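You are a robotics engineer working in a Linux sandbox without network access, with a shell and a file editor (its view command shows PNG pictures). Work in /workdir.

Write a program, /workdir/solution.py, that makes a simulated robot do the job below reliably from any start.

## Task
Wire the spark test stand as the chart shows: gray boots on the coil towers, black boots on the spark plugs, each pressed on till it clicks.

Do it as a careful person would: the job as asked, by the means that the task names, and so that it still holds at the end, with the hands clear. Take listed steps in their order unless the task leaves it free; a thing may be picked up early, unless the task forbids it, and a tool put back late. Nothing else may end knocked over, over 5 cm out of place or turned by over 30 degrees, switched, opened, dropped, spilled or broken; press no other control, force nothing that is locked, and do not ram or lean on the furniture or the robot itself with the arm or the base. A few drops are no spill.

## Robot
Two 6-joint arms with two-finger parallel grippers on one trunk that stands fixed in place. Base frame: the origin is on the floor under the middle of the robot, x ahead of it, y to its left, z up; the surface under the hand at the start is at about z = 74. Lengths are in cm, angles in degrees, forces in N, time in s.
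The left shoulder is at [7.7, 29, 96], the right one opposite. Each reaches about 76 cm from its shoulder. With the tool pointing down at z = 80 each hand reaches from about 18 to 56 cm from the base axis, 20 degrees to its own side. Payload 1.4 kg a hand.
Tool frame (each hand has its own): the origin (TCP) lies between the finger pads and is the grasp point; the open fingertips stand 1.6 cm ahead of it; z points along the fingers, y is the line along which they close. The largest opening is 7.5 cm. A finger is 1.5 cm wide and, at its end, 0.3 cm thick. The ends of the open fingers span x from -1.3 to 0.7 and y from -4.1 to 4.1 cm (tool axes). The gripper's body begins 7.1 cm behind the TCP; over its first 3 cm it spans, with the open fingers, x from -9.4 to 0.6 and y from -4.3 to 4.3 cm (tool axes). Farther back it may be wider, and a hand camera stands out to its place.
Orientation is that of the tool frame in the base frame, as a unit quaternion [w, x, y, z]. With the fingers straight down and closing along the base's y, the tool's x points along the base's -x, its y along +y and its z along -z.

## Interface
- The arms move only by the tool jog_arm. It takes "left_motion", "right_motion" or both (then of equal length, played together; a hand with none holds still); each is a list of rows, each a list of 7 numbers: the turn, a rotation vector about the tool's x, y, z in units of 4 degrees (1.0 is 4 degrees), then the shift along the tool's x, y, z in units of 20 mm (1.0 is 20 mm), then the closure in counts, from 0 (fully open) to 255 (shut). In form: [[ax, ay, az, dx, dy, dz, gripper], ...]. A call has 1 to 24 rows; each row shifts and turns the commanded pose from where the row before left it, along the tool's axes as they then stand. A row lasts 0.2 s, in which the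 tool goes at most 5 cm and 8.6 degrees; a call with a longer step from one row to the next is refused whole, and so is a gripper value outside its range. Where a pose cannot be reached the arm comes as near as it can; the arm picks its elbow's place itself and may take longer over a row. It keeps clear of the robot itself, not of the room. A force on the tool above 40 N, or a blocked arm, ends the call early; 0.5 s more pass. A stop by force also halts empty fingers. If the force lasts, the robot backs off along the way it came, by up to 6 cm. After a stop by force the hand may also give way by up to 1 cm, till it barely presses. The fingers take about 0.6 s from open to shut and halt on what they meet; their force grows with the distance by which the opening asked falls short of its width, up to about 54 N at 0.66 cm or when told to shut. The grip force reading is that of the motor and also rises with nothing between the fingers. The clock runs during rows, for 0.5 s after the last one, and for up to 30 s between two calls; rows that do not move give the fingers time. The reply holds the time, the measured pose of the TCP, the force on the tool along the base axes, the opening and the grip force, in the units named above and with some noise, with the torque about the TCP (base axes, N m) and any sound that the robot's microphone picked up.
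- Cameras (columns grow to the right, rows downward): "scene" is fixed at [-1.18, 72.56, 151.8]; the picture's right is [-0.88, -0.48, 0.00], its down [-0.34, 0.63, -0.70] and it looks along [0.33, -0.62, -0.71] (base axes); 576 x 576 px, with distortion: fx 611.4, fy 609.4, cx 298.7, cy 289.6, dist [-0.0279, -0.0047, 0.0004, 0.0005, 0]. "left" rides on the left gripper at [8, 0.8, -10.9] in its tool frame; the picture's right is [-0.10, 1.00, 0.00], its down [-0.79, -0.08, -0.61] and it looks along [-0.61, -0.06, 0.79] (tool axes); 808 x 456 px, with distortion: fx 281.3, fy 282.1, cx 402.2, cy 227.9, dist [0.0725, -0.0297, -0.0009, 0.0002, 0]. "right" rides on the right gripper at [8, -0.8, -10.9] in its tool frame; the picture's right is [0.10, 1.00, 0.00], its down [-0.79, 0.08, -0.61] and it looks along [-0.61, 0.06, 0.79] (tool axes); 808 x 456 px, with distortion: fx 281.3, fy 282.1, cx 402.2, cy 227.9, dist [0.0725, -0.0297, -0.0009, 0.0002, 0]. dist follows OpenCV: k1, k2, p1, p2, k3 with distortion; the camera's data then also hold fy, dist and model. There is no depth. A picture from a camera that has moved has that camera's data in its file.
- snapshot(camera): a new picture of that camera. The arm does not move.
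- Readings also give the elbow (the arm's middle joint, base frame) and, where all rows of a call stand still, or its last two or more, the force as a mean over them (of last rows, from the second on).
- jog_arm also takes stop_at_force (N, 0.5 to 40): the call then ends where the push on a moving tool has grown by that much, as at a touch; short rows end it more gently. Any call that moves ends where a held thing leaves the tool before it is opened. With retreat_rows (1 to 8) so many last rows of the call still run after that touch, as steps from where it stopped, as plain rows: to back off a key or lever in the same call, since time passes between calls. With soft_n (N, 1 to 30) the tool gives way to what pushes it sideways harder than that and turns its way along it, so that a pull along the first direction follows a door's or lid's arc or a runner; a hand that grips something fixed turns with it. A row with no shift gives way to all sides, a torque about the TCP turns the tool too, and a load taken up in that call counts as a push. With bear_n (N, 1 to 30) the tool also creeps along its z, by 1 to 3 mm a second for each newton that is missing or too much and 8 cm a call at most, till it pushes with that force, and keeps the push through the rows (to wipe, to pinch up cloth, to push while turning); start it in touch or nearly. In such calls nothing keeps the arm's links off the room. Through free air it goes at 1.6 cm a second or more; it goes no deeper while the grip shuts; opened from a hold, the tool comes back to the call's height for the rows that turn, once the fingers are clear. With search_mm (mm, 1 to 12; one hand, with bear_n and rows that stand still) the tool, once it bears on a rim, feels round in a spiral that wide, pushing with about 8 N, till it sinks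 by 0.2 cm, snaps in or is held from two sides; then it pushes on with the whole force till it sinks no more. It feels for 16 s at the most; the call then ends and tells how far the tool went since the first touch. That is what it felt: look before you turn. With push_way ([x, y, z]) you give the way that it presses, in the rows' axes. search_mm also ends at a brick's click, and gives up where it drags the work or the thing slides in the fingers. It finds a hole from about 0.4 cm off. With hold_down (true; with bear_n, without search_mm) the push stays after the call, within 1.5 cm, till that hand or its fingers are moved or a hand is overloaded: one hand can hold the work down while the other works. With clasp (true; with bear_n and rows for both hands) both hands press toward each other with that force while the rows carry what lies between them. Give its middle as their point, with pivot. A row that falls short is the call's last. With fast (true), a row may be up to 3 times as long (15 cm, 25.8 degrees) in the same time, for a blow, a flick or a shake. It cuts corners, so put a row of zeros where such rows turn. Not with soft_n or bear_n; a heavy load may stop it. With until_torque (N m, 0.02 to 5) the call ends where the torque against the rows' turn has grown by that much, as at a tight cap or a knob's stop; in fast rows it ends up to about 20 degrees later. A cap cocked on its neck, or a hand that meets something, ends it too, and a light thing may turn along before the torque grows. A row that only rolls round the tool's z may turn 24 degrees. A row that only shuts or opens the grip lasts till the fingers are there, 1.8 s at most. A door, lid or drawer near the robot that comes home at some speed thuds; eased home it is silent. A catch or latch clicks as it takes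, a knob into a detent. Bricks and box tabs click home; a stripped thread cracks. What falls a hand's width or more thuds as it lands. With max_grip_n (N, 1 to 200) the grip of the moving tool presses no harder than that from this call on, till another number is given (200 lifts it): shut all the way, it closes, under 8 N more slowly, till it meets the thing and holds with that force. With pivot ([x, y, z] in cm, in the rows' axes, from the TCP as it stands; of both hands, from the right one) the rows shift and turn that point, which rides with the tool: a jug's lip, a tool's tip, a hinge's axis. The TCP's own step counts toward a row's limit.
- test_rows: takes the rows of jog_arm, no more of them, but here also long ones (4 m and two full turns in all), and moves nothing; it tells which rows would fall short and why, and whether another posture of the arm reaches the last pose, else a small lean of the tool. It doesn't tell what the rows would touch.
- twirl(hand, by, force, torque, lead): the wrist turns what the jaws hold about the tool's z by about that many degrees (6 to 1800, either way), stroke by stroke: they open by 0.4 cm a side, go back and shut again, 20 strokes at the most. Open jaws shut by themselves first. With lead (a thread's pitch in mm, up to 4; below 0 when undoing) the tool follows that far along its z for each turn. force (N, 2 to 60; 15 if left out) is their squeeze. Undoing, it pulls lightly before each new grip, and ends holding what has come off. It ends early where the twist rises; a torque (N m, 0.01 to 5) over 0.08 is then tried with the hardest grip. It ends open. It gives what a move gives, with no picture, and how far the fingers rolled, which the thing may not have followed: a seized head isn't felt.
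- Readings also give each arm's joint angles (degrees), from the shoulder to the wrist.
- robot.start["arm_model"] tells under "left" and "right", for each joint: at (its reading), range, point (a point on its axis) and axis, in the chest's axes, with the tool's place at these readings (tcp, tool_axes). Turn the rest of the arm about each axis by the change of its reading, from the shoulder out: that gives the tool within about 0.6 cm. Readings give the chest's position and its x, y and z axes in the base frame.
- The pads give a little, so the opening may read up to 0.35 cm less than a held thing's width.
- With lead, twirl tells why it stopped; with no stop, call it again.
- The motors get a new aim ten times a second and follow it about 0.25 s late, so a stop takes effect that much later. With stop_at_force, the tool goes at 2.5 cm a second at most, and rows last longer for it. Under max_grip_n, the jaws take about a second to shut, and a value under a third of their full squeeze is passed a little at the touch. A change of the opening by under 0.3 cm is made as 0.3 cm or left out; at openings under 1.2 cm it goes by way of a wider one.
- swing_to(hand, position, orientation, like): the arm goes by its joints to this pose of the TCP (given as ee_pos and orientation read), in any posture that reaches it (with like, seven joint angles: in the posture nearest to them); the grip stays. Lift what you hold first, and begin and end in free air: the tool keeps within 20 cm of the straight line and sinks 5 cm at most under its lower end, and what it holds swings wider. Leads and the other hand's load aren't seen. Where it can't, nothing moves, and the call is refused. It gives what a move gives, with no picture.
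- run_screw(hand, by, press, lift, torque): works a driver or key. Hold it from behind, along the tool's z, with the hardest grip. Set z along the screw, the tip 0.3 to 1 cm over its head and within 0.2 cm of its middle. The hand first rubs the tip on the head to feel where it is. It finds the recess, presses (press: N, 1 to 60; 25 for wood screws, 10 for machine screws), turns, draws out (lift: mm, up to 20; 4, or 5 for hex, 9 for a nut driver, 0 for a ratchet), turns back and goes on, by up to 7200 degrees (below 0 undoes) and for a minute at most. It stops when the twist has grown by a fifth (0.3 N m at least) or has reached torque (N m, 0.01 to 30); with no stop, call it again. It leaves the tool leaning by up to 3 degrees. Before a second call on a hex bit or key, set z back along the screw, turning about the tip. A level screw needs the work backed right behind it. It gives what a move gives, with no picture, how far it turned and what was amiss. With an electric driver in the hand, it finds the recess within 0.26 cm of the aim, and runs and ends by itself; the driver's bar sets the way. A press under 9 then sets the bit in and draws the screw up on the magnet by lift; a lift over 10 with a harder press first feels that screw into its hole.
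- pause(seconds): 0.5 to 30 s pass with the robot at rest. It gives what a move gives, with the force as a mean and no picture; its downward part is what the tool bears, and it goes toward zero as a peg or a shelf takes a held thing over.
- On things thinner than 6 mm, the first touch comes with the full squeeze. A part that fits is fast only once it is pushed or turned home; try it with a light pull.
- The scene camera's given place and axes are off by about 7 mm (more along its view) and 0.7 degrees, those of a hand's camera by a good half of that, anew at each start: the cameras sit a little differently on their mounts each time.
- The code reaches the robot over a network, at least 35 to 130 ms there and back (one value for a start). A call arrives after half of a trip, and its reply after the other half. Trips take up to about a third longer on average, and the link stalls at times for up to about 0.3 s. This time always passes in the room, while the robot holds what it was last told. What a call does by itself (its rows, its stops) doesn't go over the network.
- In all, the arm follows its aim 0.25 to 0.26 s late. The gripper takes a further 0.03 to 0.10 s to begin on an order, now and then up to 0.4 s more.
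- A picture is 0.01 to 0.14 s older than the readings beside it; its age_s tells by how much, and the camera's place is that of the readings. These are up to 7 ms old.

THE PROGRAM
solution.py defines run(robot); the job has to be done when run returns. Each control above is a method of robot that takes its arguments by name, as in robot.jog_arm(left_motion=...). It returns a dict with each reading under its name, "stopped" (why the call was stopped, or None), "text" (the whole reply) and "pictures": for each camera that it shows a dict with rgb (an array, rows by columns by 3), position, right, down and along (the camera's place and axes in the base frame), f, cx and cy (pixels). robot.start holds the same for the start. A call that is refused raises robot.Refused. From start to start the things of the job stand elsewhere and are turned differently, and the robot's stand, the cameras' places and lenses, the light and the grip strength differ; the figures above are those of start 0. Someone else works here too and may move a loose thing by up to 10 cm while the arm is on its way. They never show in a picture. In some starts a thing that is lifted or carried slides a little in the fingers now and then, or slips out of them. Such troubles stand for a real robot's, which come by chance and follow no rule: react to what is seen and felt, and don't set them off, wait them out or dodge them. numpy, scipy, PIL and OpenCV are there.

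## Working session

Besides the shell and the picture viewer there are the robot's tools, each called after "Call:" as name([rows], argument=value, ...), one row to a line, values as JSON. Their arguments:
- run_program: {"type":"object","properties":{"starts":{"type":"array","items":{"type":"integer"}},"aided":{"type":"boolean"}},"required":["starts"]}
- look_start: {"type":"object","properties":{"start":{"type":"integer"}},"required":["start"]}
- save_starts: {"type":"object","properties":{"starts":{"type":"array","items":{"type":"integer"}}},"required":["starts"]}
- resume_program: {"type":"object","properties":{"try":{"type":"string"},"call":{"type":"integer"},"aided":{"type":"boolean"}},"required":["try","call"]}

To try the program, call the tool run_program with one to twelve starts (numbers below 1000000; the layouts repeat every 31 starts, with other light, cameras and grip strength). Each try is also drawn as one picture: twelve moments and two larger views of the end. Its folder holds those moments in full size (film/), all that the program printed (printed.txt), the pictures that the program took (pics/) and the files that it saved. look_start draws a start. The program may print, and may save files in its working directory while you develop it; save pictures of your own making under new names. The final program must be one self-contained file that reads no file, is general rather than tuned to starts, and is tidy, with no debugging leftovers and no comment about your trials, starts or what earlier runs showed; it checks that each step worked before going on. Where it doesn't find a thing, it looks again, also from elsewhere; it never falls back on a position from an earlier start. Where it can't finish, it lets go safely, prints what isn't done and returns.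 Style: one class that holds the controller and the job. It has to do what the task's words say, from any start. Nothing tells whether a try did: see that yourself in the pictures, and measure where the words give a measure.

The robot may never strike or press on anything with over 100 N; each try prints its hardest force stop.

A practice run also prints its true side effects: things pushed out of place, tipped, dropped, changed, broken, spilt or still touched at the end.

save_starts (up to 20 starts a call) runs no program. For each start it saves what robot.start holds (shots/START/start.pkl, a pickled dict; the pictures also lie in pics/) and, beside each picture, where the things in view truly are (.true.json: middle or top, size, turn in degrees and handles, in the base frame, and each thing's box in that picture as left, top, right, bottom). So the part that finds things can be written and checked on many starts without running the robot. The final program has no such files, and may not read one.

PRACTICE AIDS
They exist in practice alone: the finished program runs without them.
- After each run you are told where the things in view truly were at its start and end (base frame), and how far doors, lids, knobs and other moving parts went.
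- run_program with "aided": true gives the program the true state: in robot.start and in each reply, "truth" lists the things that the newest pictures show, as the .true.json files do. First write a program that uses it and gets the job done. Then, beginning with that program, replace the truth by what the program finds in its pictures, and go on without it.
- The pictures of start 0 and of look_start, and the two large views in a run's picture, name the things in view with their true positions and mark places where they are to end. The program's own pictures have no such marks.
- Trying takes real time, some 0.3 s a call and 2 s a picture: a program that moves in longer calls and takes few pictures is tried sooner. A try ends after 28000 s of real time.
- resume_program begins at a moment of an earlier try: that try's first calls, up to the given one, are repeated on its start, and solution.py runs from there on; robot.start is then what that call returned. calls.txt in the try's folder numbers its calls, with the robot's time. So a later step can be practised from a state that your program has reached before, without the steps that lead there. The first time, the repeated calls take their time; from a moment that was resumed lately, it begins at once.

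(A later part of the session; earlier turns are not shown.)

```bash
cd /workdir; sed -n 262,535p runs/037_start557/log.txt | cut -c1-200
```

```text
      c207 mouth [2.18 0.34 0.1 ] ax [-0.59  0.91] F [-16.9, 2.7, 3.5] lag [ 4.85 -1.03  1.95] gap 1.97
      c208 mouth [ 1.74  0.09 -0.02] ax [-0.83 -0.12] F [-0.3, -3.5, 2.9] lag [0.43 0.24 0.1 ] gap 1.97
    reach c211 [-0.47 10.15  9.8 ] y-1 l1 p21 [ 0.1  -0.96 -0.31] [ 0.   -0.35  0.04] F [1.6, -2.2, 0.5]
    look 50 c212 l share 0.79 at [-0.45  9.88  9.82] y0 l0 p21 corr [ 0.03  0.08 -0.02] [0.04 0.04 0.28] gap 3.18 cpu 1.5
    seen B g[-0.46 10.01  3.78] yaw-1 up-0 m1.04 mouth [ 1.64 -0.03  0.01]
== op 5 B->3 c212 t313 real 525
    travel c213 t315 l [-3.24 16.28 11.9 ] y-0 l0 p-0 err [ 0.06 -0.18  0.  ] q [ 35.  21. 106.  46.  90.  40.]
    look 51 c214 l share 0.83 at [-3.16 16.1  12.04] y1 l-0 p0 corr [ 0.02 -0.    0.13] [ 0.09 -0.14  0.29] gap 3.18 cpu 1.1
    travel c215 t321 l [-4.24 18.98 11.9 ] y-60 l0 p-0 err [ 0.06 -0.09  0.03] q [ 39.  17. 111.  45.  90. -16.]
    look 52 c216 l share 0.92 at [-4.06 18.88 12.01] y-60 l0 p0 corr [ 0.13 -0.02  0.08] [-0.08 -0.12  0.1 ] gap 3.18 cpu 1.8
    loose b[-3.02 18.38  1.  ] yaw21 up-4 m1.04; g[-4.87  5.21  0.97] yaw-17 up-2 m0.91; b[-3.93  7.09  0.81] yaw-35 up-1 m0.91; g[ 7.49 -4.81  0.88] yaw54 up-3 m0.62
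    # BLACK look 52 b[-3.02 18.38  1.  ] yaw21 up-4 m1.04
    plan b[-3.02 18.38  1.  ] yaw21 up-4 m1.04 -> left cost 0.07 grip [3.04 0.   0.68] y-0 l0 p5 cpu 0.9
    plan b[-3.02 18.38  1.  ] yaw21 up-4 m1.04 -> left cost 0.07 grip [3.04 0.   0.68] y-0 l0 p5 cpu 0.5
    travel c218 t329 l [-2.26 18.67  6.64] y21 l0 p1 err [ 0.05 -0.15  0.13] q [ 29.  23. 116.  33.  91.  55.]
    look 53 c219 l share 0.82 at [-2.26 18.43  6.83] y21 l-0 p2 corr [-0.04 -0.09  0.06] [-0.23 -0.2  -0.  ] gap 2.87 cpu 1.3
    plan b[-3.   18.4   0.84] yaw21 up-5 m1.04 -> left cost 0.11 grip [2.82 0.   0.9 ] y-0 l0 p17 cpu 0.2
    reach c220 [-2.55 18.57  3.91] y21 l0 p12 [ 0.02 -0.07  0.02] F [1.8, -1.2, 0.6]
    look 54 c221 l share 0.80 at [-2.42 18.58  3.87] y21 l0 p12 corr [ 0.1   0.08 -0.06] [ 0.1  -0.17  0.18] gap 2.87 cpu 1.7
    reach c222 [-2.67 18.49  1.76] y21 l0 p12 [-0.01 -0.08  0.07] F [-0.5, 0.0, 2.4]
    look 55 c223 l share 0.92 at [-2.6  18.44  1.82] y21 l0 p12 corr [ 0.08  0.03 -0.01] [ 0.09 -0.17  0.07] gap 2.87 cpu 1.6
    boot b[-2.93 18.37  0.89] yaw21 up-5 m1.04 
    squeeze gap 1.65 53.0
    follow c225 [-2.36 18.52  5.65] y21 l0 p12 F [0.3, -0.6, -2.0] gap 1.65
    follow c226 [ 2.12  6.09 14.23] y-0 l0 p17 F [-2.6, 3.1, -0.8] gap 1.65
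    travel c226 t339 l [ 2.27  6.   14.3 ] y0 l0 p17 err [-0.15  0.09 -0.08] q [ 46.  30.  86.  46. 102.  50.]
    look 56 c227 l share 0.83 at [ 2.02  6.12 14.24] y-0 l1 p17 corr [-0.1   0.03  0.01] [ 0.15  0.1  -0.03] gap 1.65 cpu 2.2
    held moved 0.05 grip [2.85 0.06 0.95] y-1 l0 p18 mouth [ 4.33  6.09 13.26] 
    reach c228 [ 2.28  6.06 11.3 ] y-1 l0 p18 [-0.18  0.04  0.08] F [-0.6, -0.2, 1.2]
    reach c231 [ 2.98  6.06 11.3 ] y-1 l0 p18 [-0.17  0.04 -0.04] [-0.14  0.07 -0.15] [0.   0.05 0.02] F [2.1, -1.8, -0.7]
    look 57 c232 l share 0.76 at [ 2.93  6.09 11.23] y-1 l0 p18 corr [-0.05 -0.03 -0.09] [-0.04 -0.06 -0.09] gap 1.65 cpu 1.7
    held moved 0.02 grip [2.84 0.07 0.95] y-1 l0 p17 mouth [ 5.26  6.01 10.3 ] 
    slide 3 1.9
      c233 mouth [ 0.01 -0.05  0.15] ax [-0.02  0.72] F [0.1, -0.9, 0.2] lag [ 0.22 -0.03  0.11] gap 1.65
      c234 mouth [0.29 0.06 0.04] ax [-0.   -0.03] F [-4.8, 3.3, -1.7] lag [ 0.33 -0.13  0.1 ] gap 1.65
      c235 mouth [ 0.52  0.02 -0.06] ax [-0.29 -0.2 ] F [-3.5, 3.2, -1.2] lag [ 0.51 -0.11  0.23] gap 1.65
      c236 mouth [ 0.63  0.04 -0.02] ax [-0.29 -0.55] F [-3.7, 2.5, -1.6] lag [ 0.79 -0.14  0.25] gap 1.65
      c237 mouth [ 0.74  0.11 -0.04] ax [-0.38 -0.46] F [-5.8, 1.8, -3.8] lag [ 1.2  -0.22  0.39] gap 1.65
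      c238 mouth [ 0.93  0.12 -0.07] ax [-0.38 -0.13] F [-0.7, -1.6, -1.7] lag [ 1.54 -0.26  0.56] gap 1.65
      c239 mouth [ 1.18  0.15 -0.09] ax [-0.51  0.21] F [-7.8, 1.9, -5.1] lag [ 1.89 -0.33  0.74] gap 1.65
      c240 mouth [ 1.24  0.12 -0.08] ax [-0.49 -0.28] F [-8.4, 2.9, -3.4] lag [ 2.23 -0.36  0.82] gap 1.65
      c241 mouth [ 1.34  0.16 -0.08] ax [-0.45 -0.29] F [-9.5, 2.9, -4.1] lag [ 2.6  -0.42  1.  ] gap 1.65
      c242 mouth [ 1.82  0.15 -0.01] ax [-0.15  0.63] F [-5.8, -0.4, -4.5] lag [ 2.64 -0.44  1.12] gap 1.65
      c243 mouth [ 1.96  0.17 -0.08] ax [-0.21  0.01] F [-11.2, 3.6, -4.2] lag [ 2.91 -0.51  1.19] gap 1.65
      c244 mouth [ 1.65 -0.   -0.19] ax [-0.32 -0.89] F [-4.0, 3.4, -2.7] lag [0.3  0.17 0.09] gap 1.65
    reach c247 [ 5.38  6.05 16.15] y-1 l1 p17 [ 0.31 -0.6   0.14] [-0.01 -0.19  0.07] F [3.0, -2.9, 0.1]
    look 58 c248 l share 0.76 at [ 5.52  6.1  16.24] y-1 l0 p17 corr [0.15 0.24 0.02] [-0.19  0.2   0.1 ] gap 2.96 cpu 2.0
    seen 3 b[ 4.93  6.17 10.64] yaw-1 up5 m1.00 mouth [1.61 0.13 0.5 ]
== op 6 A->A c248 t360 real 614
    travel c249 t365 l [-4.72 25.81 15.65] y-90 l0 p-0 err [ 0.03 -0.11  0.02] q [ 33.   2. 120.  51.  90. -52.]
    look 59 c250 l share 0.87 at [-4.62 25.43 15.65] y-90 l-0 p0 corr [ 0.07 -0.27 -0.02] [-0.35  0.13  0.  ] gap 2.96 cpu 1.6
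    travel c251 t369 l [15.28 25.81 15.65] y-90 l0 p-0 err [ 0.11 -0.12 -0.04] q [ 19.  42.  64.  67.  90. -66.]
    look 60 c252 l share 0.91 at [15.26 25.36 15.58] y-90 l0 p0 corr [-0.13 -0.32 -0.03] [-0.25  0.03 -0.05] gap 2.96 cpu 1.9
    travel c253 t372 l [13.28 39.81 15.65] y-90 l0 p-0 err [-0.03 -0.11 -0.11] q [  1.  32.  81.  61.  90. -84.]
    look 61 c254 l share -1.00 at [13.25 39.7  15.54] y-90 l-1 p-0 corr [0. 0. 0.] [0. 0. 0.] gap 2.96 cpu 1.4
    travel c255 t375 l [-4.72 39.81 15.65] y-90 l0 p-0 err [-0.13 -0.05  0.07] q [  1.  -7. 129.  52.  90. -84.]
    look 62 c256 l share -1.00 at [-4.85 39.76 15.72] y-90 l-1 p0 corr [0. 0. 0.] [0. 0. 0.] gap 2.96 cpu 1.2
    loose g[-3.28  4.47  1.12] yaw2 up3 m0.86
    plan g[-3.28  4.47  1.12] yaw2 up3 m0.86 -> left cost 6.03 grip [2.14 0.21 0.83] y-0 l-14 p22 cpu 0.2
    # LEAD look 62 g[-3.28  4.47  1.12] yaw2 up3 m0.86 wing -1 crossed False ends 1 others 0
    # PINCHPLAN cost 2.10 [-13.28   3.22   1.87] y39 l10 p-0
    plan g[-3.28  4.47  1.12] yaw2 up3 m0.86 -> left cost 2.18 grip [2.12 0.25 0.99] y180 l14 p-10 cpu 0.3
    plan g[-3.28  4.47  1.12] yaw2 up3 m0.86 -> left cost 2.14 grip [2.12 0.25 0.99] y180 l14 p-10 cpu 0.3
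    travel c258 t382 l [-3.57  5.91  6.96] y-179 l14 p-13 err [-0.09  0.07 -0.15] q [  59.   19.  129.    7.   93. -111.]
    look 63 c259 l share 0.91 at [-3.78  5.9   6.63] y-176 l15 p-11 corr [-0.12 -0.08 -0.19] [-0.04  0.23 -0.06] gap 3.25 cpu 1.8
    plan g[-3.28  4.47  1.12] yaw2 up3 m0.86 -> left cost 3.57 grip [2.12 0.25 0.99] y180 l14 p-10 cpu 0.2
    reach c262 [-3.42  5.24  4.24] y-179 l14 p-13 [-0.08  0.09 -0.13] [-0.08  0.08 -0.13] [-0.03  0.18 -0.08] F [-0.3, -2.9, -0.1]
    look 64 c263 l share 0.88 at [-3.29  5.48  4.15] y-176 l14 p-12 corr [ 0.16  0.06 -0.01] [0.14 0.06 0.29] gap 3.25 cpu 1.7
    reach c266 [-3.31  4.71  2.11] y-179 l14 p-13 [0.3  0.   0.35] [ 0.29 -0.05  0.23] [ 0.2  -0.1   0.15] F [-0.7, 1.9, 5.6]
    look 65 c267 l share 0.88 at [-2.87  4.73  2.44] y-177 l15 p-13 corr [0.24 0.12 0.18] [ 0.07 -0.15  0.26] gap 3.25 cpu 2.2
    boot g[-3.27  4.64  1.03] yaw1 up3 m-2.01 
    squeeze gap 1.24 52.9
      !! call 269 stopped in row 3 (left hand): the force on the tool passed its limit at 40 N (the readings are from after the stop); the commanded pose is now the measured one ['stopped in row 3 (le
    follow c269 [-3.78  5.6   4.6 ] y-175 l16 p-9 F [3.4, 1.1, -6.7] gap 1.22
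    # NOTE c269 look 65 the arm was stopped on its way
    reach c272 [-3.43  5.58  4.7 ] y-176 l14 p-13 [ 0.19  0.09 -0.09] F [-1.2, 0.5, 0.3]
    reach c273 [-3.24  5.67  7.61] y-177 l14 p-14 [-0.01  0.4  -0.2 ] F [-1.8, 2.9, 0.8]
== op 7 A->A c273 t401 real 712
      !! swing 275
    travel c275 t406 l [-4.72 25.81 15.65] y-90 l0 p-0 err [ 0.04 -0.01  0.01] q [ 33.   2. 121.  51.  90. -53.]
    look 66 c276 l share 0.84 at [-4.6  25.51 15.65] y-90 l-0 p0 corr [ 0.08 -0.28 -0.02] [-0.37  0.07 -0.07] gap 3.25 cpu 1.6
    travel c277 t410 l [15.28 25.81 15.65] y-90 l0 p-0 err [ 0.03 -0.03 -0.01] q [ 19.  42.  64.  67.  90. -66.]
    look 67 c278 l share 0.85 at [15.16 25.36 15.62] y-90 l0 p0 corr [-0.14 -0.41 -0.01] [-0.34  0.12 -0.14] gap 3.25 cpu 1.4
    travel c279 t413 l [13.28 39.81 15.65] y-90 l0 p-0 err [-0.09 -0.08  0.05] q [  1.  31.  81.  61.  90. -84.]
    look 68 c280 l share -1.00 at [13.19 39.73 15.7 ] y-90 l-0 p-0 corr [0. 0. 0.] [0. 0. 0.] gap 3.25 cpu 1.7
    travel c281 t416 l [-4.72 39.81 15.65] y-90 l0 p-0 err [-0.11 -0.   -0.05] q [  1.  -7. 129.  51.  90. -84.]
    look 69 c282 l share -1.00 at [-4.82 39.81 15.6 ] y-90 l-0 p0 corr [0. 0. 0.] [0. 0. 0.] gap 3.25 cpu 1.2
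    loose b[-2.96  8.2   0.73] yaw-10 up-3 m0.62
    travel c284 t424 l [-8.81  5.28 15.65] y-0 l0 p-0 err [-0.07 -0.    0.03] q [53. 25. 91. 57. 90. 58.]
    look 70 c285 l share 0.90 at [-8.81  5.36 15.66] y0 l0 p0 corr [ 0.07  0.08 -0.02] [ 0.2  -0.13  0.11] gap 3.25 cpu 1.3
    travel c286 t433 l [-11.03  22.34  15.65] y-60 l0 p-0 err [-0.07  0.05 -0.02] q [ 43.  -1. 124.  51.  90. -12.]
    look 71 c287 l share 0.93 at [-11.09  22.27  15.65] y-60 l-0 p0 corr [ 0.   -0.12  0.02] [-0.21 -0.01 -0.01] gap 3.25 cpu 1.3
    travel c288 t438 l [-8.95 48.51 15.65] y-70 l0 p-0 err [-0.06 -0.03  0.04] q [-23.  -9. 131.  52.  90. -88.]
    look 72 c289 l share -1.00 at [-9.01 48.48 15.69] y-70 l-0 p0 corr [0. 0. 0.] [0. 0. 0.] gap 3.25 cpu 1.4
    travel c290 t441 l [ 9.05 50.51 15.65] y-70 l0 p-0 err [0.01 0.01 0.03] q [-15.  28.  86.  59.  90. -80.]
    look 73 c291 l share -1.00 at [ 9.05 50.52 15.68] y-70 l0 p0 corr [0. 0. 0.] [0. 0. 0.] gap 3.25 cpu 1.3
    travel c292 t444 l [21.26 33.14 14.93] y-70 l15 p-0 err [ 0.04 -0.12  0.02] q [ 11.  43.  66.  52.  97. -55.]
    look 74 c293 l share 0.81 at [21.1  32.57 15.03] y-70 l15 p1 corr [-0.2  -0.45  0.07] [-0.47  0.07 -0.08] gap 3.25 cpu 1.3
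    loose g[-2.92  8.87  1.43] yaw-12 up-0 m0.94
    plan g[-2.92  8.87  1.43] yaw-12 up-0 m0.94 -> left cost 3.18 grip [1.32 0.34 0.83] y-0 l-22 p17 cpu 0.3
    # LEAD look 74 g[-2.92  8.87  1.43] yaw-12 up-0 m0.94 wing -1 crossed False ends 1 others 0
    # PINCHPLAN cost 1.98 [-9.74  9.05  1.87] y9 l-10 p-0
    plan g[-2.92  8.87  1.43] yaw-12 up-0 m0.94 -> left cost 3.24 grip [1.32 0.34 0.83] y-0 l-22 p17 cpu 0.3
    # PINCH look 75
    travel c296 t454 l [-9.74  9.05  5.87] y9 l-10 p-0 err [ 0.66 -0.66  0.21] q [ 47.  21. 123.  19.  84.  61.]
    look 75 c297 l share 0.76 at [-8.84  8.49  6.1 ] y8 l-11 p2 corr [0.24 0.09 0.03] [ 0.14 -0.36  0.26] gap 2.02 cpu 1.7
    reach c300 [-9.65  8.46  2.67] y9 l-10 p-0 [ 0.49 -0.37  0.16] [ 0.14 -0.19  0.02] [ 0.08 -0.11  0.03] F [-0.1, 1.2, 2.8]
      !! call 301 stopped in row 2 (left hand): the force on the tool changed by as much as was asked; the commanded pose now lies on the row's line, as far along as the tool got ["stopped in row 2 (l
    squeeze gap 0.61 24.1
    follow c304 [-10.38   8.61   4.49] y8 l-10 p-2 F [-2.0, 0.1, -2.4] gap 0.61
    follow c305 [ 2.57 21.63  5.36] y39 l-21 p-14 F [-5.8, -25.1, 10.4] gap 0.65
    reach c307 [ 2.59 24.06  6.94] y39 l-18 p-11 [-0.05  0.05 -0.18] F [2.5, -0.8, -0.7]
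    reach c308 [ 2.54 24.1   9.76] y38 l-17 p-10 [-0.15  0.02 -0.17] F [0.6, 0.7, -1.9]
      !! swing 310
    travel c310 t481 l [-4.72 25.81 15.65] y-90 l0 p-0 err [-0.01  0.   -0.14] q [ 33.   2. 121.  51.  90. -52.]
    look 76 c311 l share 0.90 at [-4.62 25.58 15.47] y-90 l-0 p0 corr [ 0.1  -0.23 -0.04] [-0.35  0.12  0.04] gap 3.15 cpu 1.6
    travel c312 t486 l [15.28 25.81 15.65] y-90 l0 p-0 err [ 0.02 -0.08  0.1 ] q [ 19.  42.  64.  67.  90. -66.]
    look 77 c313 l share 0.88 at [15.16 25.4  15.77] y-90 l0 p0 corr [-0.14 -0.33  0.01] [-0.3   0.06 -0.08] gap 3.15 cpu 1.4
    travel c314 t489 l [13.28 39.81 15.65] y-90 l0 p-0 err [-0.1  -0.06  0.05] q [  1.  31.  82.  60.  90. -84.]
    look 78 c315 l share -1.00 at [13.18 39.75 15.7 ] y-90 l0 p-0 corr [0. 0. 0.] [0. 0. 0.] gap 3.15 cpu 1.3
    travel c316 t493 l [-4.72 39.81 15.65] y-90 l0 p-0 err [ 0.   -0.03  0.03] q [  1.  -7. 129.  52.  90. -84.]
    look 79 c317 l share -1.00 at [-4.72 39.78 15.68] y-90 l-0 p-0 corr [0. 0. 0.] [0. 0. 0.] gap 3.15 cpu 1.4
    loose g[-7.58  7.27  1.16] yaw-101 up4 m-0.65
    travel c319 t501 l [-8.81  5.28 15.65] y-0 l0 p-0 err [ 0.09 -0.01  0.11] q [53. 25. 91. 57. 90. 58.]
    look 80 c320 l share 0.91 at [-8.71  5.31 15.79] y0 l0 p0 corr [0.01 0.04 0.03] [ 0.21 -0.15  0.05] gap 3.15 cpu 1.4
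    travel c321 t508 l [-11.03  22.34  15.65] y-60 l0 p-0 err [0.   0.04 0.04] q [ 43.  -1. 124.  51.  90. -12.]
    look 81 c322 l share 0.96 at [-11.    22.24  15.73] y-60 l-0 p0 corr [ 0.03 -0.14  0.05] [-0.21 -0.02  0.  ] gap 3.15 cpu 1.7
    travel c323 t514 l [-8.95 48.51 15.65] y-70 l0 p-0 err [-0.08 -0.11  0.03] q [-23. -10. 131.  52.  90. -87.]
    look 82 c324 l share -1.00 at [-9.03 48.4  15.68] y-70 l0 p0 corr [0. 0. 0.] [0. 0. 0.] gap 3.15 cpu 1.4
    travel c325 t517 l [ 9.05 50.51 15.65] y-70 l0 p-0 err [0.05 0.   0.11] q [-15.  28.  86.  59.  90. -80.]
    look 83 c326 l share -1.00 at [ 9.09 50.52 15.76] y-70 l0 p-0 corr [0. 0. 0.] [0. 0. 0.] gap 3.15 cpu 1.4
    travel c327 t520 l [21.26 33.14 14.93] y-70 l15 p-0 err [ 0.17 -0.07  0.14] q [ 11.  43.  65.  52.  97. -55.]
    look 84 c328 l share 0.74 at [21.23 32.59 15.17] y-70 l15 p0 corr [-0.21 -0.47  0.1 ] [-0.25  0.03 -0.12] gap 3.15 cpu 1.7
    loose g[-6.62 10.09  3.55] yaw-87 up-7 m0.97; b[-3.43  8.16  0.89] yaw-101 up0 m0.91; g[-1.29  8.17  1.04] yaw-66 up1 m0.71; g[-5.11 10.22  1.08] yaw-29 up1 m0.69; g[-6.5   6.72  1.  ] yaw-156 up-
    plan g[-6.62 10.09  3.55] yaw-87 up-7 m0.97 -> left cost 2.31 grip [ 1.24 -0.45  0.72] y-0 l32 p22 cpu 0.2
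    plan g[-6.62 10.09  3.55] yaw-87 up-7 m0.97 -> left cost 2.31 grip [ 1.24 -0.45  0.72] y-0 l32 p22 cpu 0.3
    # LEAD look 84 g[-6.62 10.09  3.55] yaw-87 up-7 m0.97 wing 1 crossed False ends 2 others 1
    plan g[-6.62 10.09  3.55] yaw-87 up-7 m0.97 -> left cost 2.31 grip [ 1.24 -0.45  0.72] y-0 l32 p22 cpu 0.3
    # PINCHPLAN cost 0.68 [-0.68 21.48  1.88] y77 l5 p12
    plan g[-6.62 10.09  3.55] yaw-87 up-7 m0.97 -> left cost 2.29 grip [ 1.17 -0.42  0.68] y0 l32 p27 cpu 0.1
    # PINCH look 85
    travel c331 t532 l [-0.68 21.48  5.88] y77 l5 p12 err [ 0.  -0.1  0.2] q [ 26.  23. 117.  41. 100. 108.]
    look 85 c332 l share 0.84 at [-0.64 21.21  6.2 ] y77 l5 p12 corr [ 0.03 -0.16  0.12] [ 0.05 -0.27  0.16] gap 2.06 cpu 1.6
    reach c333 [-0.58 21.46  2.68] y77 l5 p12 [-0.03 -0.04  0.11] F [-3.8, 1.2, 2.2]
      !! call 334 stopped in row 3 (left hand): the force on the tool changed by as much as was asked; the commanded pose now lies on the row's line, as far along as the tool got ["stopped in row 3 (l
    squeeze gap 0.59 52.5
    follow c337 [-0.53 21.43  3.83] y77 l5 p12 F [0.0, -0.3, -2.8] gap 0.59
    follow c338 [-0.4  41.49  2.19] y77 l5 p12 F [-4.6, -0.1, 0.4] gap 0.59
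    reach c340 [-0.34 40.96  4.59] y77 l5 p12 [-0.02  0.04 -0.26] F [-2.6, 1.5, -3.3]
    reach c341 [-0.36 41.    7.33] y77 l5 p12 [-0.01  0.05 -0.2 ] F [0.7, -0.2, -1.1]
      !! swing 344
    travel c344 t554 l [-4.72 25.81 15.65] y-90 l0 p-0 err [-0.05  0.03 -0.08] q [ 32.   2. 121.  51.  90. -52.]
    look 86 c345 l share 0.88 at [-4.6  25.67 15.52] y-90 l-0 p0 corr [ 0.17 -0.17 -0.05] [-0.33  0.19  0.23] gap 3.2 cpu 1.6
    travel c346 t558 l [15.28 25.81 15.65] y-90 l0 p-0 err [0.04 0.06 0.03] q [ 19.  42.  64.  67.  90. -66.]
    look 87 c347 l share 0.91 at [15.2  25.53 15.68] y-90 l0 p0 corr [-0.13 -0.33  0.  ] [-0.3   0.04 -0.11] gap 3.2 cpu 1.8
    travel c348 t561 l [13.28 39.81 15.65] y-90 l0 p-0 err [-0.1  -0.09  0.02] q [  1.  32.  81.  61.  90. -84.]
    look 88 c349 l share -1.00 at [13.18 39.72 15.67] y-90 l-1 p0 corr [0. 0. 0.] [0. 0. 0.] gap 3.2 cpu 1.3
    travel c350 t565 l [-4.72 39.81 15.65] y-90 l0 p-0 err [ 0.    0.06 -0.09] q [  1.  -7. 129.  52.  89. -84.]
    look 89 c351 l share -1.00 at [-4.72 39.86 15.56] y-90 l-0 p0 corr [0. 0. 0.] [0. 0. 0.] gap 3.2 cpu 1.5
    loose g[-5.86 28.89  0.65] yaw-95 up-2 m1.04; b[-2.37 28.12  0.39] yaw-97 up-1 m1.04
    plan g[-5.86 28.89  0.65] yaw-95 up-2 m1.04 -> left cost 0.09 grip [1.84 0.   0.85] y-0 l0 p22 cpu 0.1
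    # LEAD look 89 g[-5.86 28.89  0.65] yaw-95 up-2 m1.04 wing 1 crossed False ends 2 others 0
    plan g[-5.86 28.89  0.65] yaw-95 up-2 m1.04 -> left cost 0.09 grip [1.84 0.   0.85] y-0 l0 p22 cpu 0.1
    plan g[-5.86 28.89  0.65] yaw-95 up-2 m1.04 -> left cost 0.09 grip [1.84 0.   0.85] y-0 l0 p22 cpu 0.1
    travel c352 t570 l [-5.85 28.99  6.51] y-95 l0 p20 err [-0.08  0.01  0.01] q [ 14.   3. 143.  25.  70. -76.]
    look 90 c353 l share 0.82 at [-5.86 28.68  6.55] y-95 l0 p20 corr [ 0.08 -0.32  0.03] [-0.02 -0.24  0.24] gap 3.2 cpu 1.4
    plan g[-5.6  28.64  1.11] yaw-93 up-1 m1.04 -> left cost 0.09 grip [1.84 0.   0.85] y-0 l0 p22 cpu 0.1
    reach c354 [-5.59 28.85  4.17] y-93 l0 p21 [-0.04  0.03 -0.04] F [-2.0, -0.6, 0.6]
    look 91 c355 l share 0.86 at [-5.66 28.7   4.11] y-93 l0 p21 corr [-0.03 -0.18 -0.02] [-0.05 -0.14  0.  ] gap 3.2 cpu 1.4
    reach c356 [-5.61 28.8   1.92] y-92 l0 p21 [-0.    0.05 -0.  ] F [-1.2, 0.2, 1.6]
    look 92 c357 l share 0.84 at [-5.57 28.82  1.93] y-92 l-0 p21 corr [ 0.05 -0.03  0.02] [-0.01  0.04 -0.  ] gap 3.2 cpu 1.6
    boot g[-5.57 28.51  1.06] yaw-92 up-1 m1.04 
    squeeze gap 1.24 53.0
    follow c359 [-5.67 28.8   5.84] y-93 l-0 p21 F [0.3, 0.3, -2.7] gap 1.24
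    follow c360 [-6.28 26.32 24.79] y-57 l0 p22 F [2.0, 0.1, 0.9] gap 1.24
    travel c360 t581 l [-6.17 26.27 24.86] y-57 l0 p22 err [-0.11  0.05 -0.07] q [ 21. -18. 117.  57.  77. -29.]
    follow c361 [-6.31 18.16  9.93] y-42 l-0 p22 F [-0.8, -0.7, 1.9] gap 1.24
    follow c362 [-3.38 13.97  4.71] y-0 l-0 p22 F [-0.5, -0.1, 2.7] gap 1.79
    travel c362 t588 l [-3.72 14.    4.62] y0 l0 p22 err [ 0.34 -0.03  0.09] q [ 45.  19. 129.  10. 105.  48.]
    look 93 c363 l share 0.90 at [-3.4  13.95  4.75] y-0 l-0 p22 corr [-0.02 -0.02  0.04] [-0.04 -0.05 -0.04] gap 1.79 cpu 1.6
    held moved 0.08 grip [1.72 0.02 0.83] y-0 l0 p21 mouth [-0.91 13.93  3.95] 
    reach c364 [-3.78 14.02  4.59] y-0 l0 p21 [0.08 0.03 0.01] F [-0.6, 0.8, 1.9]
    reach c368 [-3.08 14.02  4.59] y-0 l0 p21 [-0.35  0.16 -0.1 ] [-0.23  0.08 -0.01] [-0.11  0.08 -0.04] [-0.13  0.06 -0.06] F [0.7, -1.4, -1.2]
    look 94 c369 l share 0.87 at [-3.26 14.06  4.46] y-0 l-0 p21 corr [-0.05 -0.02 -0.08] [-0.01  0.15  0.  ] gap 1.94 cpu 1.6
    held moved 0.02 grip [1.71 0.03 0.83] y-0 l0 p22 mouth [-0.79 14.03  3.6 ] 
    slide A 3.2
      c370 mouth [-0.67 -0.32 -0.01] ax [-0.18 -0.52] F [-3.1, -1.0, -0.5] lag [ 1.1  -0.    0.32] gap 1.94
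      c371 mouth [ 0.01 -0.26  0.12] ax [0.04 1.22] F [-2.8, -1.5, -1.2] lag [0.96 0.05 0.34] gap 1.94
      c372 mouth [ 0.44  0.06 -0.01] ax [0.09 0.04] F [-4.3, 2.7, -0.4] lag [ 0.92 -0.12  0.34] gap 1.94
      c373 mouth [ 0.6   0.1  -0.02] ax [ 0.15 -0.36] F [-6.9, 2.0, 3.3] lag [ 1.16 -0.16  0.36] gap 1.94
      c374 mouth [0.69 0.15 0.  ] ax [-0.45 -0.53] F [-3.9, -0.5, 1.4] lag [ 1.62 -0.28  0.49] gap 1.94
      c375 mouth [ 0.77  0.16 -0.02] ax [-0.45 -0.54] F [-6.4, 0.3, 3.5] lag [ 2.   -0.38  0.66] gap 1.94
      c376 mouth [1.16 0.13 0.07] ax [-0.36  0.4 ] F [-2.2, -4.6, 1.1] lag [ 2.09 -0.43  0.75] gap 1.94
      c377 mouth [1.25 0.15 0.01] ax [-0.42 -0.11] F [-10.5, 2.1, 1.5] lag [ 2.4  -0.49  0.81] gap 1.94
      c378 mouth [1.3  0.21 0.02] ax [-0.21 -0.22] F [-10.9, 1.0, 2.5] lag [ 2.82 -0.61  0.96] gap 1.94
      c379 mouth [1.38 0.22 0.02] ax [-0.27 -0.12] F [-12.1, 2.1, 2.1] lag [ 3.16 -0.71  1.14] gap 1.94
      c380 mouth [1.46 0.24 0.03] ax [-0.62  0.08] F [-9.6, -1.0, 5.6] lag [ 3.62 -0.82  1.36] gap 1.94
      c381 mouth [1.53 0.28 0.04] ax [-0.47 -0.04] F [-15.2, 2.2, 5.0] lag [ 4.15 -0.95  1.61] gap 1.94
      c382 mouth [1.65 0.32 0.08] ax [-0.61  0.31] F [-11.3, -2.5, 6.6] lag [ 4.73 -1.1   1.91] gap 1.94
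      !! call 383 None ['heard: snap']
      c383 mouth [2.06 0.32 0.07] ax [-0.38  1.  ] F [-19.5, 2.6, 7.3] lag [ 5.2  -1.19  2.33] gap 1.94
      c384 mouth [ 1.62  0.06 -0.01] ax [-0.55 -0.13] F [1.2, -2.8, 0.3] lag [0.43 0.25 0.05] gap 1.94
    reach c387 [-0.8  14.13  9.57] y-1 l0 p22 [ 0.62 -0.95  0.01] [ 0.14 -0.33  0.  ] F [1.7, -1.4, 0.0]
    look 95 c388 l share 0.80 at [-0.68 13.83  9.59] y0 l-1 p22 corr [-0.02  0.03  0.02] [ 0.08 -0.08  0.06] gap 3.23 cpu 1.5
    seen A g[-0.47 14.03  3.79] yaw-2 up-0 m0.99 mouth [ 1.63 -0.03  0.02]
    travel c389 t616 l [-3.24 20.28 11.9 ] y-0 l0 p-0 err [-0.01 -0.02 -0.02] q [ 29.  17. 112.  45.  90.  34.]
    look 96 c390 l share 0.82 at [-3.22 20.25 11.94] y1 l-0 p0 corr [ 0.03 -0.01  0.06] [-0.09 -0.12  0.12] gap 3.23 cpu 1.5
    travel c391 t622 l [-4.24 22.98 11.9 ] y-60 l0 p-0 err [-0.07 -0.08  0.05] q [ 34.  12. 118.  43.  90. -21.]
    look 97 c392 l share 0.97 at [-4.21 22.85 12.03] y-60 l0 p0 corr [ 0.11 -0.05  0.07] [-0.11 -0.11  0.1 ] gap 3.23 cpu 1.8
    loose b[-1.76 21.96  0.77] yaw18 up-1 m1.01
    # BLACK look 97 b[-1.76 21.96  0.77] yaw18 up-1 m1.01
    plan b[-1.76 21.96  0.77] yaw18 up-1 m1.01 -> left cost 0.11 grip [2.88 0.   0.93] y-0 l0 p13 cpu 0.4
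== op 8 B->2 c392 t622 real 1054
    plan b[ 4.93  6.   10.35] yaw0 up0 m0.00 -> left cost 0.00 grip [2.9  0.   0.61] y-0 l0 p17 cpu 0.4
    travel c394 t629 l [ 5.25  6.   15.96] y-0 l0 p17 err [-0.02 -0.09  0.08] q [ 43.  34.  76.  50. 101.  46.]
    look 98 c395 l share 0.78 at [ 5.24  6.17 16.05] y-0 l-1 p17 corr [0.01 0.27 0.01] [-0.08  0.18  0.08] gap 2.92 cpu 1.3
    seen 3 b[ 5.17  6.24 10.48] yaw-1 up1 m-1.25 mouth [1.86 0.2  0.2 ]
    # NOTE c395 look 98 the boot has come off 3
    reach c397 [ 4.56  6.27 18.4 ] y0 l-0 p17 [-0.09 -0.01 -0.18] F [0.9, -0.2, -0.4]
    reach c398 [ 4.47  6.25 21.22] y-0 l-0 p17 [-0.01 -0.01  0.1 ] F [-2.6, 3.0, -1.7]
== op 9 B->2 c398 t633 real 1063
    travel c399 t635 l [-3.24 16.28 11.9 ] y-0 l0 p-0 err [ 0.01 -0.09  0.1 ] q [ 35.  21. 106.  46.  90.  40.]
    look 99 c400 l share 0.80 at [-3.23 16.23 12.08] y0 l0 p0 corr [0.01 0.04 0.08] [-0.02 -0.1   0.11] gap 3.23 cpu 1.3
    travel c401 t642 l [-4.24 18.98 11.9 ] y-60 l0 p-0 err [-0.02  0.02  0.05] q [ 39.  17. 112.  45.  90. -15.]
    look 100 c402 l share 0.94 at [-4.18 18.98 12.06] y-60 l0 p0 corr [ 0.08 -0.02  0.12] [-0.13 -0.07  0.14] gap 3.23 cpu 1.3
    loose b[-1.79 21.98  0.79] yaw18 up-2 m1.01; g[ 7.55 -4.92  0.85] yaw57 up-3 m0.63
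    # BLACK look 100 b[-1.79 21.98  0.79] yaw18 up-2 m1.01
    plan b[-1.79 21.98  0.79] yaw18 up-2 m1.01 -> left cost 0.11 grip [2.88 0.   0.93] y-0 l0 p13 cpu 0.2
    plan b[-1.79 21.98  0.79] yaw18 up-2 m1.01 -> left cost 0.11 grip [2.88 0.   0.93] y-0 l0 p13 cpu 0.2
    travel c404 t649 l [-1.34 22.13  6.71] y18 l0 p11 err [0.01 0.03 0.03] q [ 26.  16. 126.  23.  97.  49.]
    look 101 c405 l share 0.78 at [-1.39 22.09  6.72] y18 l-1 p12 corr [-0.06 -0.07 -0.02] [-0.25 -0.42 -0.03] gap 2.92 cpu 1.3
    plan b[-1.85 21.94  0.87] yaw18 up-2 m0.98 -> left cost 0.11 grip [2.88 0.   0.93] y-0 l0 p13 cpu 0.1
    reach c406 [-1.46 22.06  3.98] y18 l0 p11 [-0.07  0.08  0.05] F [-0.9, 0.9, 0.6]
    look 102 c407 l share 0.79 at [-1.49 22.13  4.04] y18 l-0 p12 corr [ 0.04 -0.01  0.  ] [ 0.14 -0.35  0.04] gap 2.92 cpu 1.5
    reach c408 [-1.55 22.02  1.81] y18 l-0 p11 [-0.01  0.04  0.07] F [-0.7, 0.4, 1.4]
    look 103 c409 l share 0.82 at [-1.4  22.15  1.82] y18 l0 p11 corr [ 0.16  0.1  -0.06] [-0.04 -0.1   0.07] gap 2.92 cpu 1.2
    boot b[-1.85 21.92  0.88] yaw18 up-2 m0.88 
    squeeze gap 1.63 52.6
    follow c411 [-1.34 22.27  5.73] y19 l-0 p11 F [-0.4, -0.7, -2.2] gap 1.63
    follow c412 [ 2.32 10.2  14.31] y0 l0 p13 F [-3.1, 3.8, -0.8] gap 1.63
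    travel c412 t658 l [ 2.49 10.   14.3 ] y-0 l0 p13 err [-0.17  0.2   0.01] q [41. 26. 92. 46. 98. 45.]
    look 104 c413 l share 0.80 at [ 2.28 10.26 14.35] y0 l0 p13 corr [-0.04  0.06  0.03] [0.11 0.18 0.04] gap 1.63 cpu 1.6
    held moved 0.13 grip [2.95 0.03 0.91] y-0 l0 p13 mouth [ 4.5  10.26 13.44] 
    reach c414 [ 2.38 10.03 11.26] y-0 l0 p13 [-0.18  0.21  0.09] F [-0.8, 0.3, 0.6]
    reach c418 [ 3.08 10.03 11.26] y-0 l0 p13 [-0.26  0.16  0.01] [-0.16  0.08 -0.06] [0.05 0.02 0.09] [ 0.03 -0.01  0.04] F [-0.2, 0.0, 0.9]
    look 105 c419 l share 0.79 at [ 3.09 10.07 11.29] y-0 l0 p13 corr [-0.01  0.05 -0.  ] [-0.11 -0.07 -0.03] gap 1.63 cpu 1.5
    held moved 0.02 grip [2.97 0.02 0.92] y-0 l0 p13 mouth [ 5.3  10.04 10.38] 
    slide 2 3.2
      c420 mouth [-0.04 -0.03  0.08] ax [0.14 0.37] F [-3.4, 2.6, -0.8] lag [ 0.35 -0.17 -0.04] gap 1.63
      c421 mouth [ 0.36  0.04 -0.08] ax [0.16 0.22] F [-2.8, 2.0, 0.2] lag [ 0.35 -0.22  0.06] gap 1.63
      c422 mouth [ 0.53  0.14 -0.05] ax [-0.02 -0.64] F [-5.4, 3.5, -0.7] lag [ 0.56 -0.34  0.06] gap 1.63
      c423 mouth [0.79 0.2  0.04] ax [-0.24 -0.33] F [-5.9, 5.0, -0.7] lag [ 0.89 -0.46  0.1 ] gap 1.63
      c424 mouth [0.89 0.22 0.03] ax [-0.22 -0.58] F [-1.0, -2.3, 2.9] lag [ 1.2  -0.55  0.13] gap 1.63
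      c425 mouth [0.93 0.24 0.03] ax [-0.34 -0.35] F [-5.3, 2.9, 0.8] lag [ 1.67 -0.66  0.23] gap 1.63
      c426 mouth [1.05 0.26 0.03] ax [-0.47 -0.13] F [-2.1, -1.4, 3.7] lag [ 2.01 -0.78  0.32] gap 1.63
      c427 mouth [1.15 0.29 0.01] ax [-0.8  -0.04] F [-9.8, 3.0, 1.1] lag [ 2.46 -0.92  0.46] gap 1.63
      c428 mouth [1.68 0.26 0.06] ax [-0.5   1.02] F [-7.8, 2.8, 1.2] lag [ 2.45 -0.99  0.54] gap 1.63
      c429 mouth [1.71 0.27 0.03] ax [-0.46 -0.29] F [-10.5, 5.0, 2.9] lag [ 2.81 -1.11  0.5 ] gap 1.63
      c430 mouth [1.82 0.28 0.06] ax [-0.22 -0.18] F [-7.1, 0.1, 5.0] lag [ 3.17 -1.2   0.61] gap 1.63
      c431 mouth [1.89 0.33 0.03] ax [-0.43 -0.32] F [-11.4, 3.9, 3.4] lag [ 3.71 -1.35  0.8 ] gap 1.63
      c432 mouth [1.95 0.32 0.03] ax [-0.66  0.01] F [-9.5, 0.7, 6.0] lag [ 4.36 -1.44  1.04] gap 1.63
      c433 mouth [2.05 0.36 0.05] ax [-0.79  0.  ] F [-14.5, 4.7, 3.7] lag [ 5.06 -1.58  1.29] gap 1.63
      c434 mouth [2.16 0.43 0.08] ax [-1.13  0.34] F [-9.3, -2.4, 7.9] lag [ 5.92 -1.75  1.63] gap 1.63
      c435 mouth [2.45 0.43 0.1 ] ax [-0.91  0.56] F [-7.1, -4.7, 7.3] lag [ 6.63 -1.84  1.98] gap 1.63
      !! call 436 None ['heard: snap']
      c436 mouth [2.75 0.44 0.07] ax [-1.01  0.31] F [-17.9, 1.7, 6.5] lag [ 6.74 -1.99  2.03] gap 1.63
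      c437 mouth [2.19 0.22 0.04] ax [-1.14 -0.68] F [-5.7, 2.4, -1.8] lag [0.55 0.21 0.01] gap 1.63
    reach c440 [ 6.2  10.47 16.27] y-1 l1 p13 [ 0.32 -1.91 -0.33] [ 0.04 -0.58 -0.07] F [3.5, -1.7, 0.0]
    look 106 c441 l share 0.77 at [ 6.28  9.86 16.12] y-1 l-1 p13 corr [ 0.04 -0.04 -0.09] [-0.09  0.34 -0.18] gap 2.94 cpu 1.4
    seen 2 b[ 5.59 10.15 10.31] yaw-1 up-1 m1.00 mouth [ 2.27  0.09 -0.09]
== op 10 C->1 c441 t688 real 1145
    plan b[ 5.03  2.   10.35] yaw0 up0 m0.00 -> left cost 0.00 grip [2.9  0.   0.61] y-0 l0 p17 cpu 0.3
    travel c442 t690 l [ 5.35  2.   15.96] y-0 l0 p17 err [-0.04 -0.25  0.09] q [ 47.  42.  63.  56. 102.  51.]
    look 107 c443 l share 0.78 at [ 5.19  1.92 15.99] y0 l-1 p17 corr [-0.12  0.17 -0.06] [-0.01  0.24 -0.15] gap 2.94 cpu 1.7
```

```bash
cd /workdir/dev; python two.py f 2 037:557:1,2,5,6,52,70,84,100 >/dev/null 2>&1; ls -la z.png; cat two.py
```

```text
-rw-r--r-- 1 agent agent 3969641 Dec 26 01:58 z.png
# two.py mode cols run:start:n ...
from vv import *
mode=sys.argv[1]; ims=[]; lab=[]
for a in sys.argv[3:]:
    run,s,ns=a.split(':')
    for n in ids(ns):
        v,d=loadv(run,s,n); sc={'z':2.2,'f':1,'m':1.3,'s':.66}[mode]; im=bgr(v,sc,.7)
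        if mode in 'fm':
            try: dots(im,project(v,clear_edges(v,stand_model(),v.hidden|v.red)[0]),sc,(0,255,255),0)
            except Exception: pass
        for b in d['loose']: draw_boot(im,v,b,sc)
        for pose,b0,b in d['fits'][-1:]:
            v.pose=pose; draw_boot(im,v,b,sc,False)
        if d['held'] is not None:
            v.pose=d['mount']; h=d['held']; dots(im,np.vstack([rim_pixels(v,h,0,CABLE),rim_pixels(v,h,*PROFILE[h.kind][-1])]),sc,(0,255,0),1)
        if mode=='z': im=im[int(70*sc):int(270*sc),int(335*sc):int(470*sc)]
        if mode=='m': im=im[0:int(300*sc),int(230*sc):int(575*sc)]
        ims.append(im); lab.append(f'{s}:{n}')
show(ims,int(sys.argv[2]),1,lab)
```

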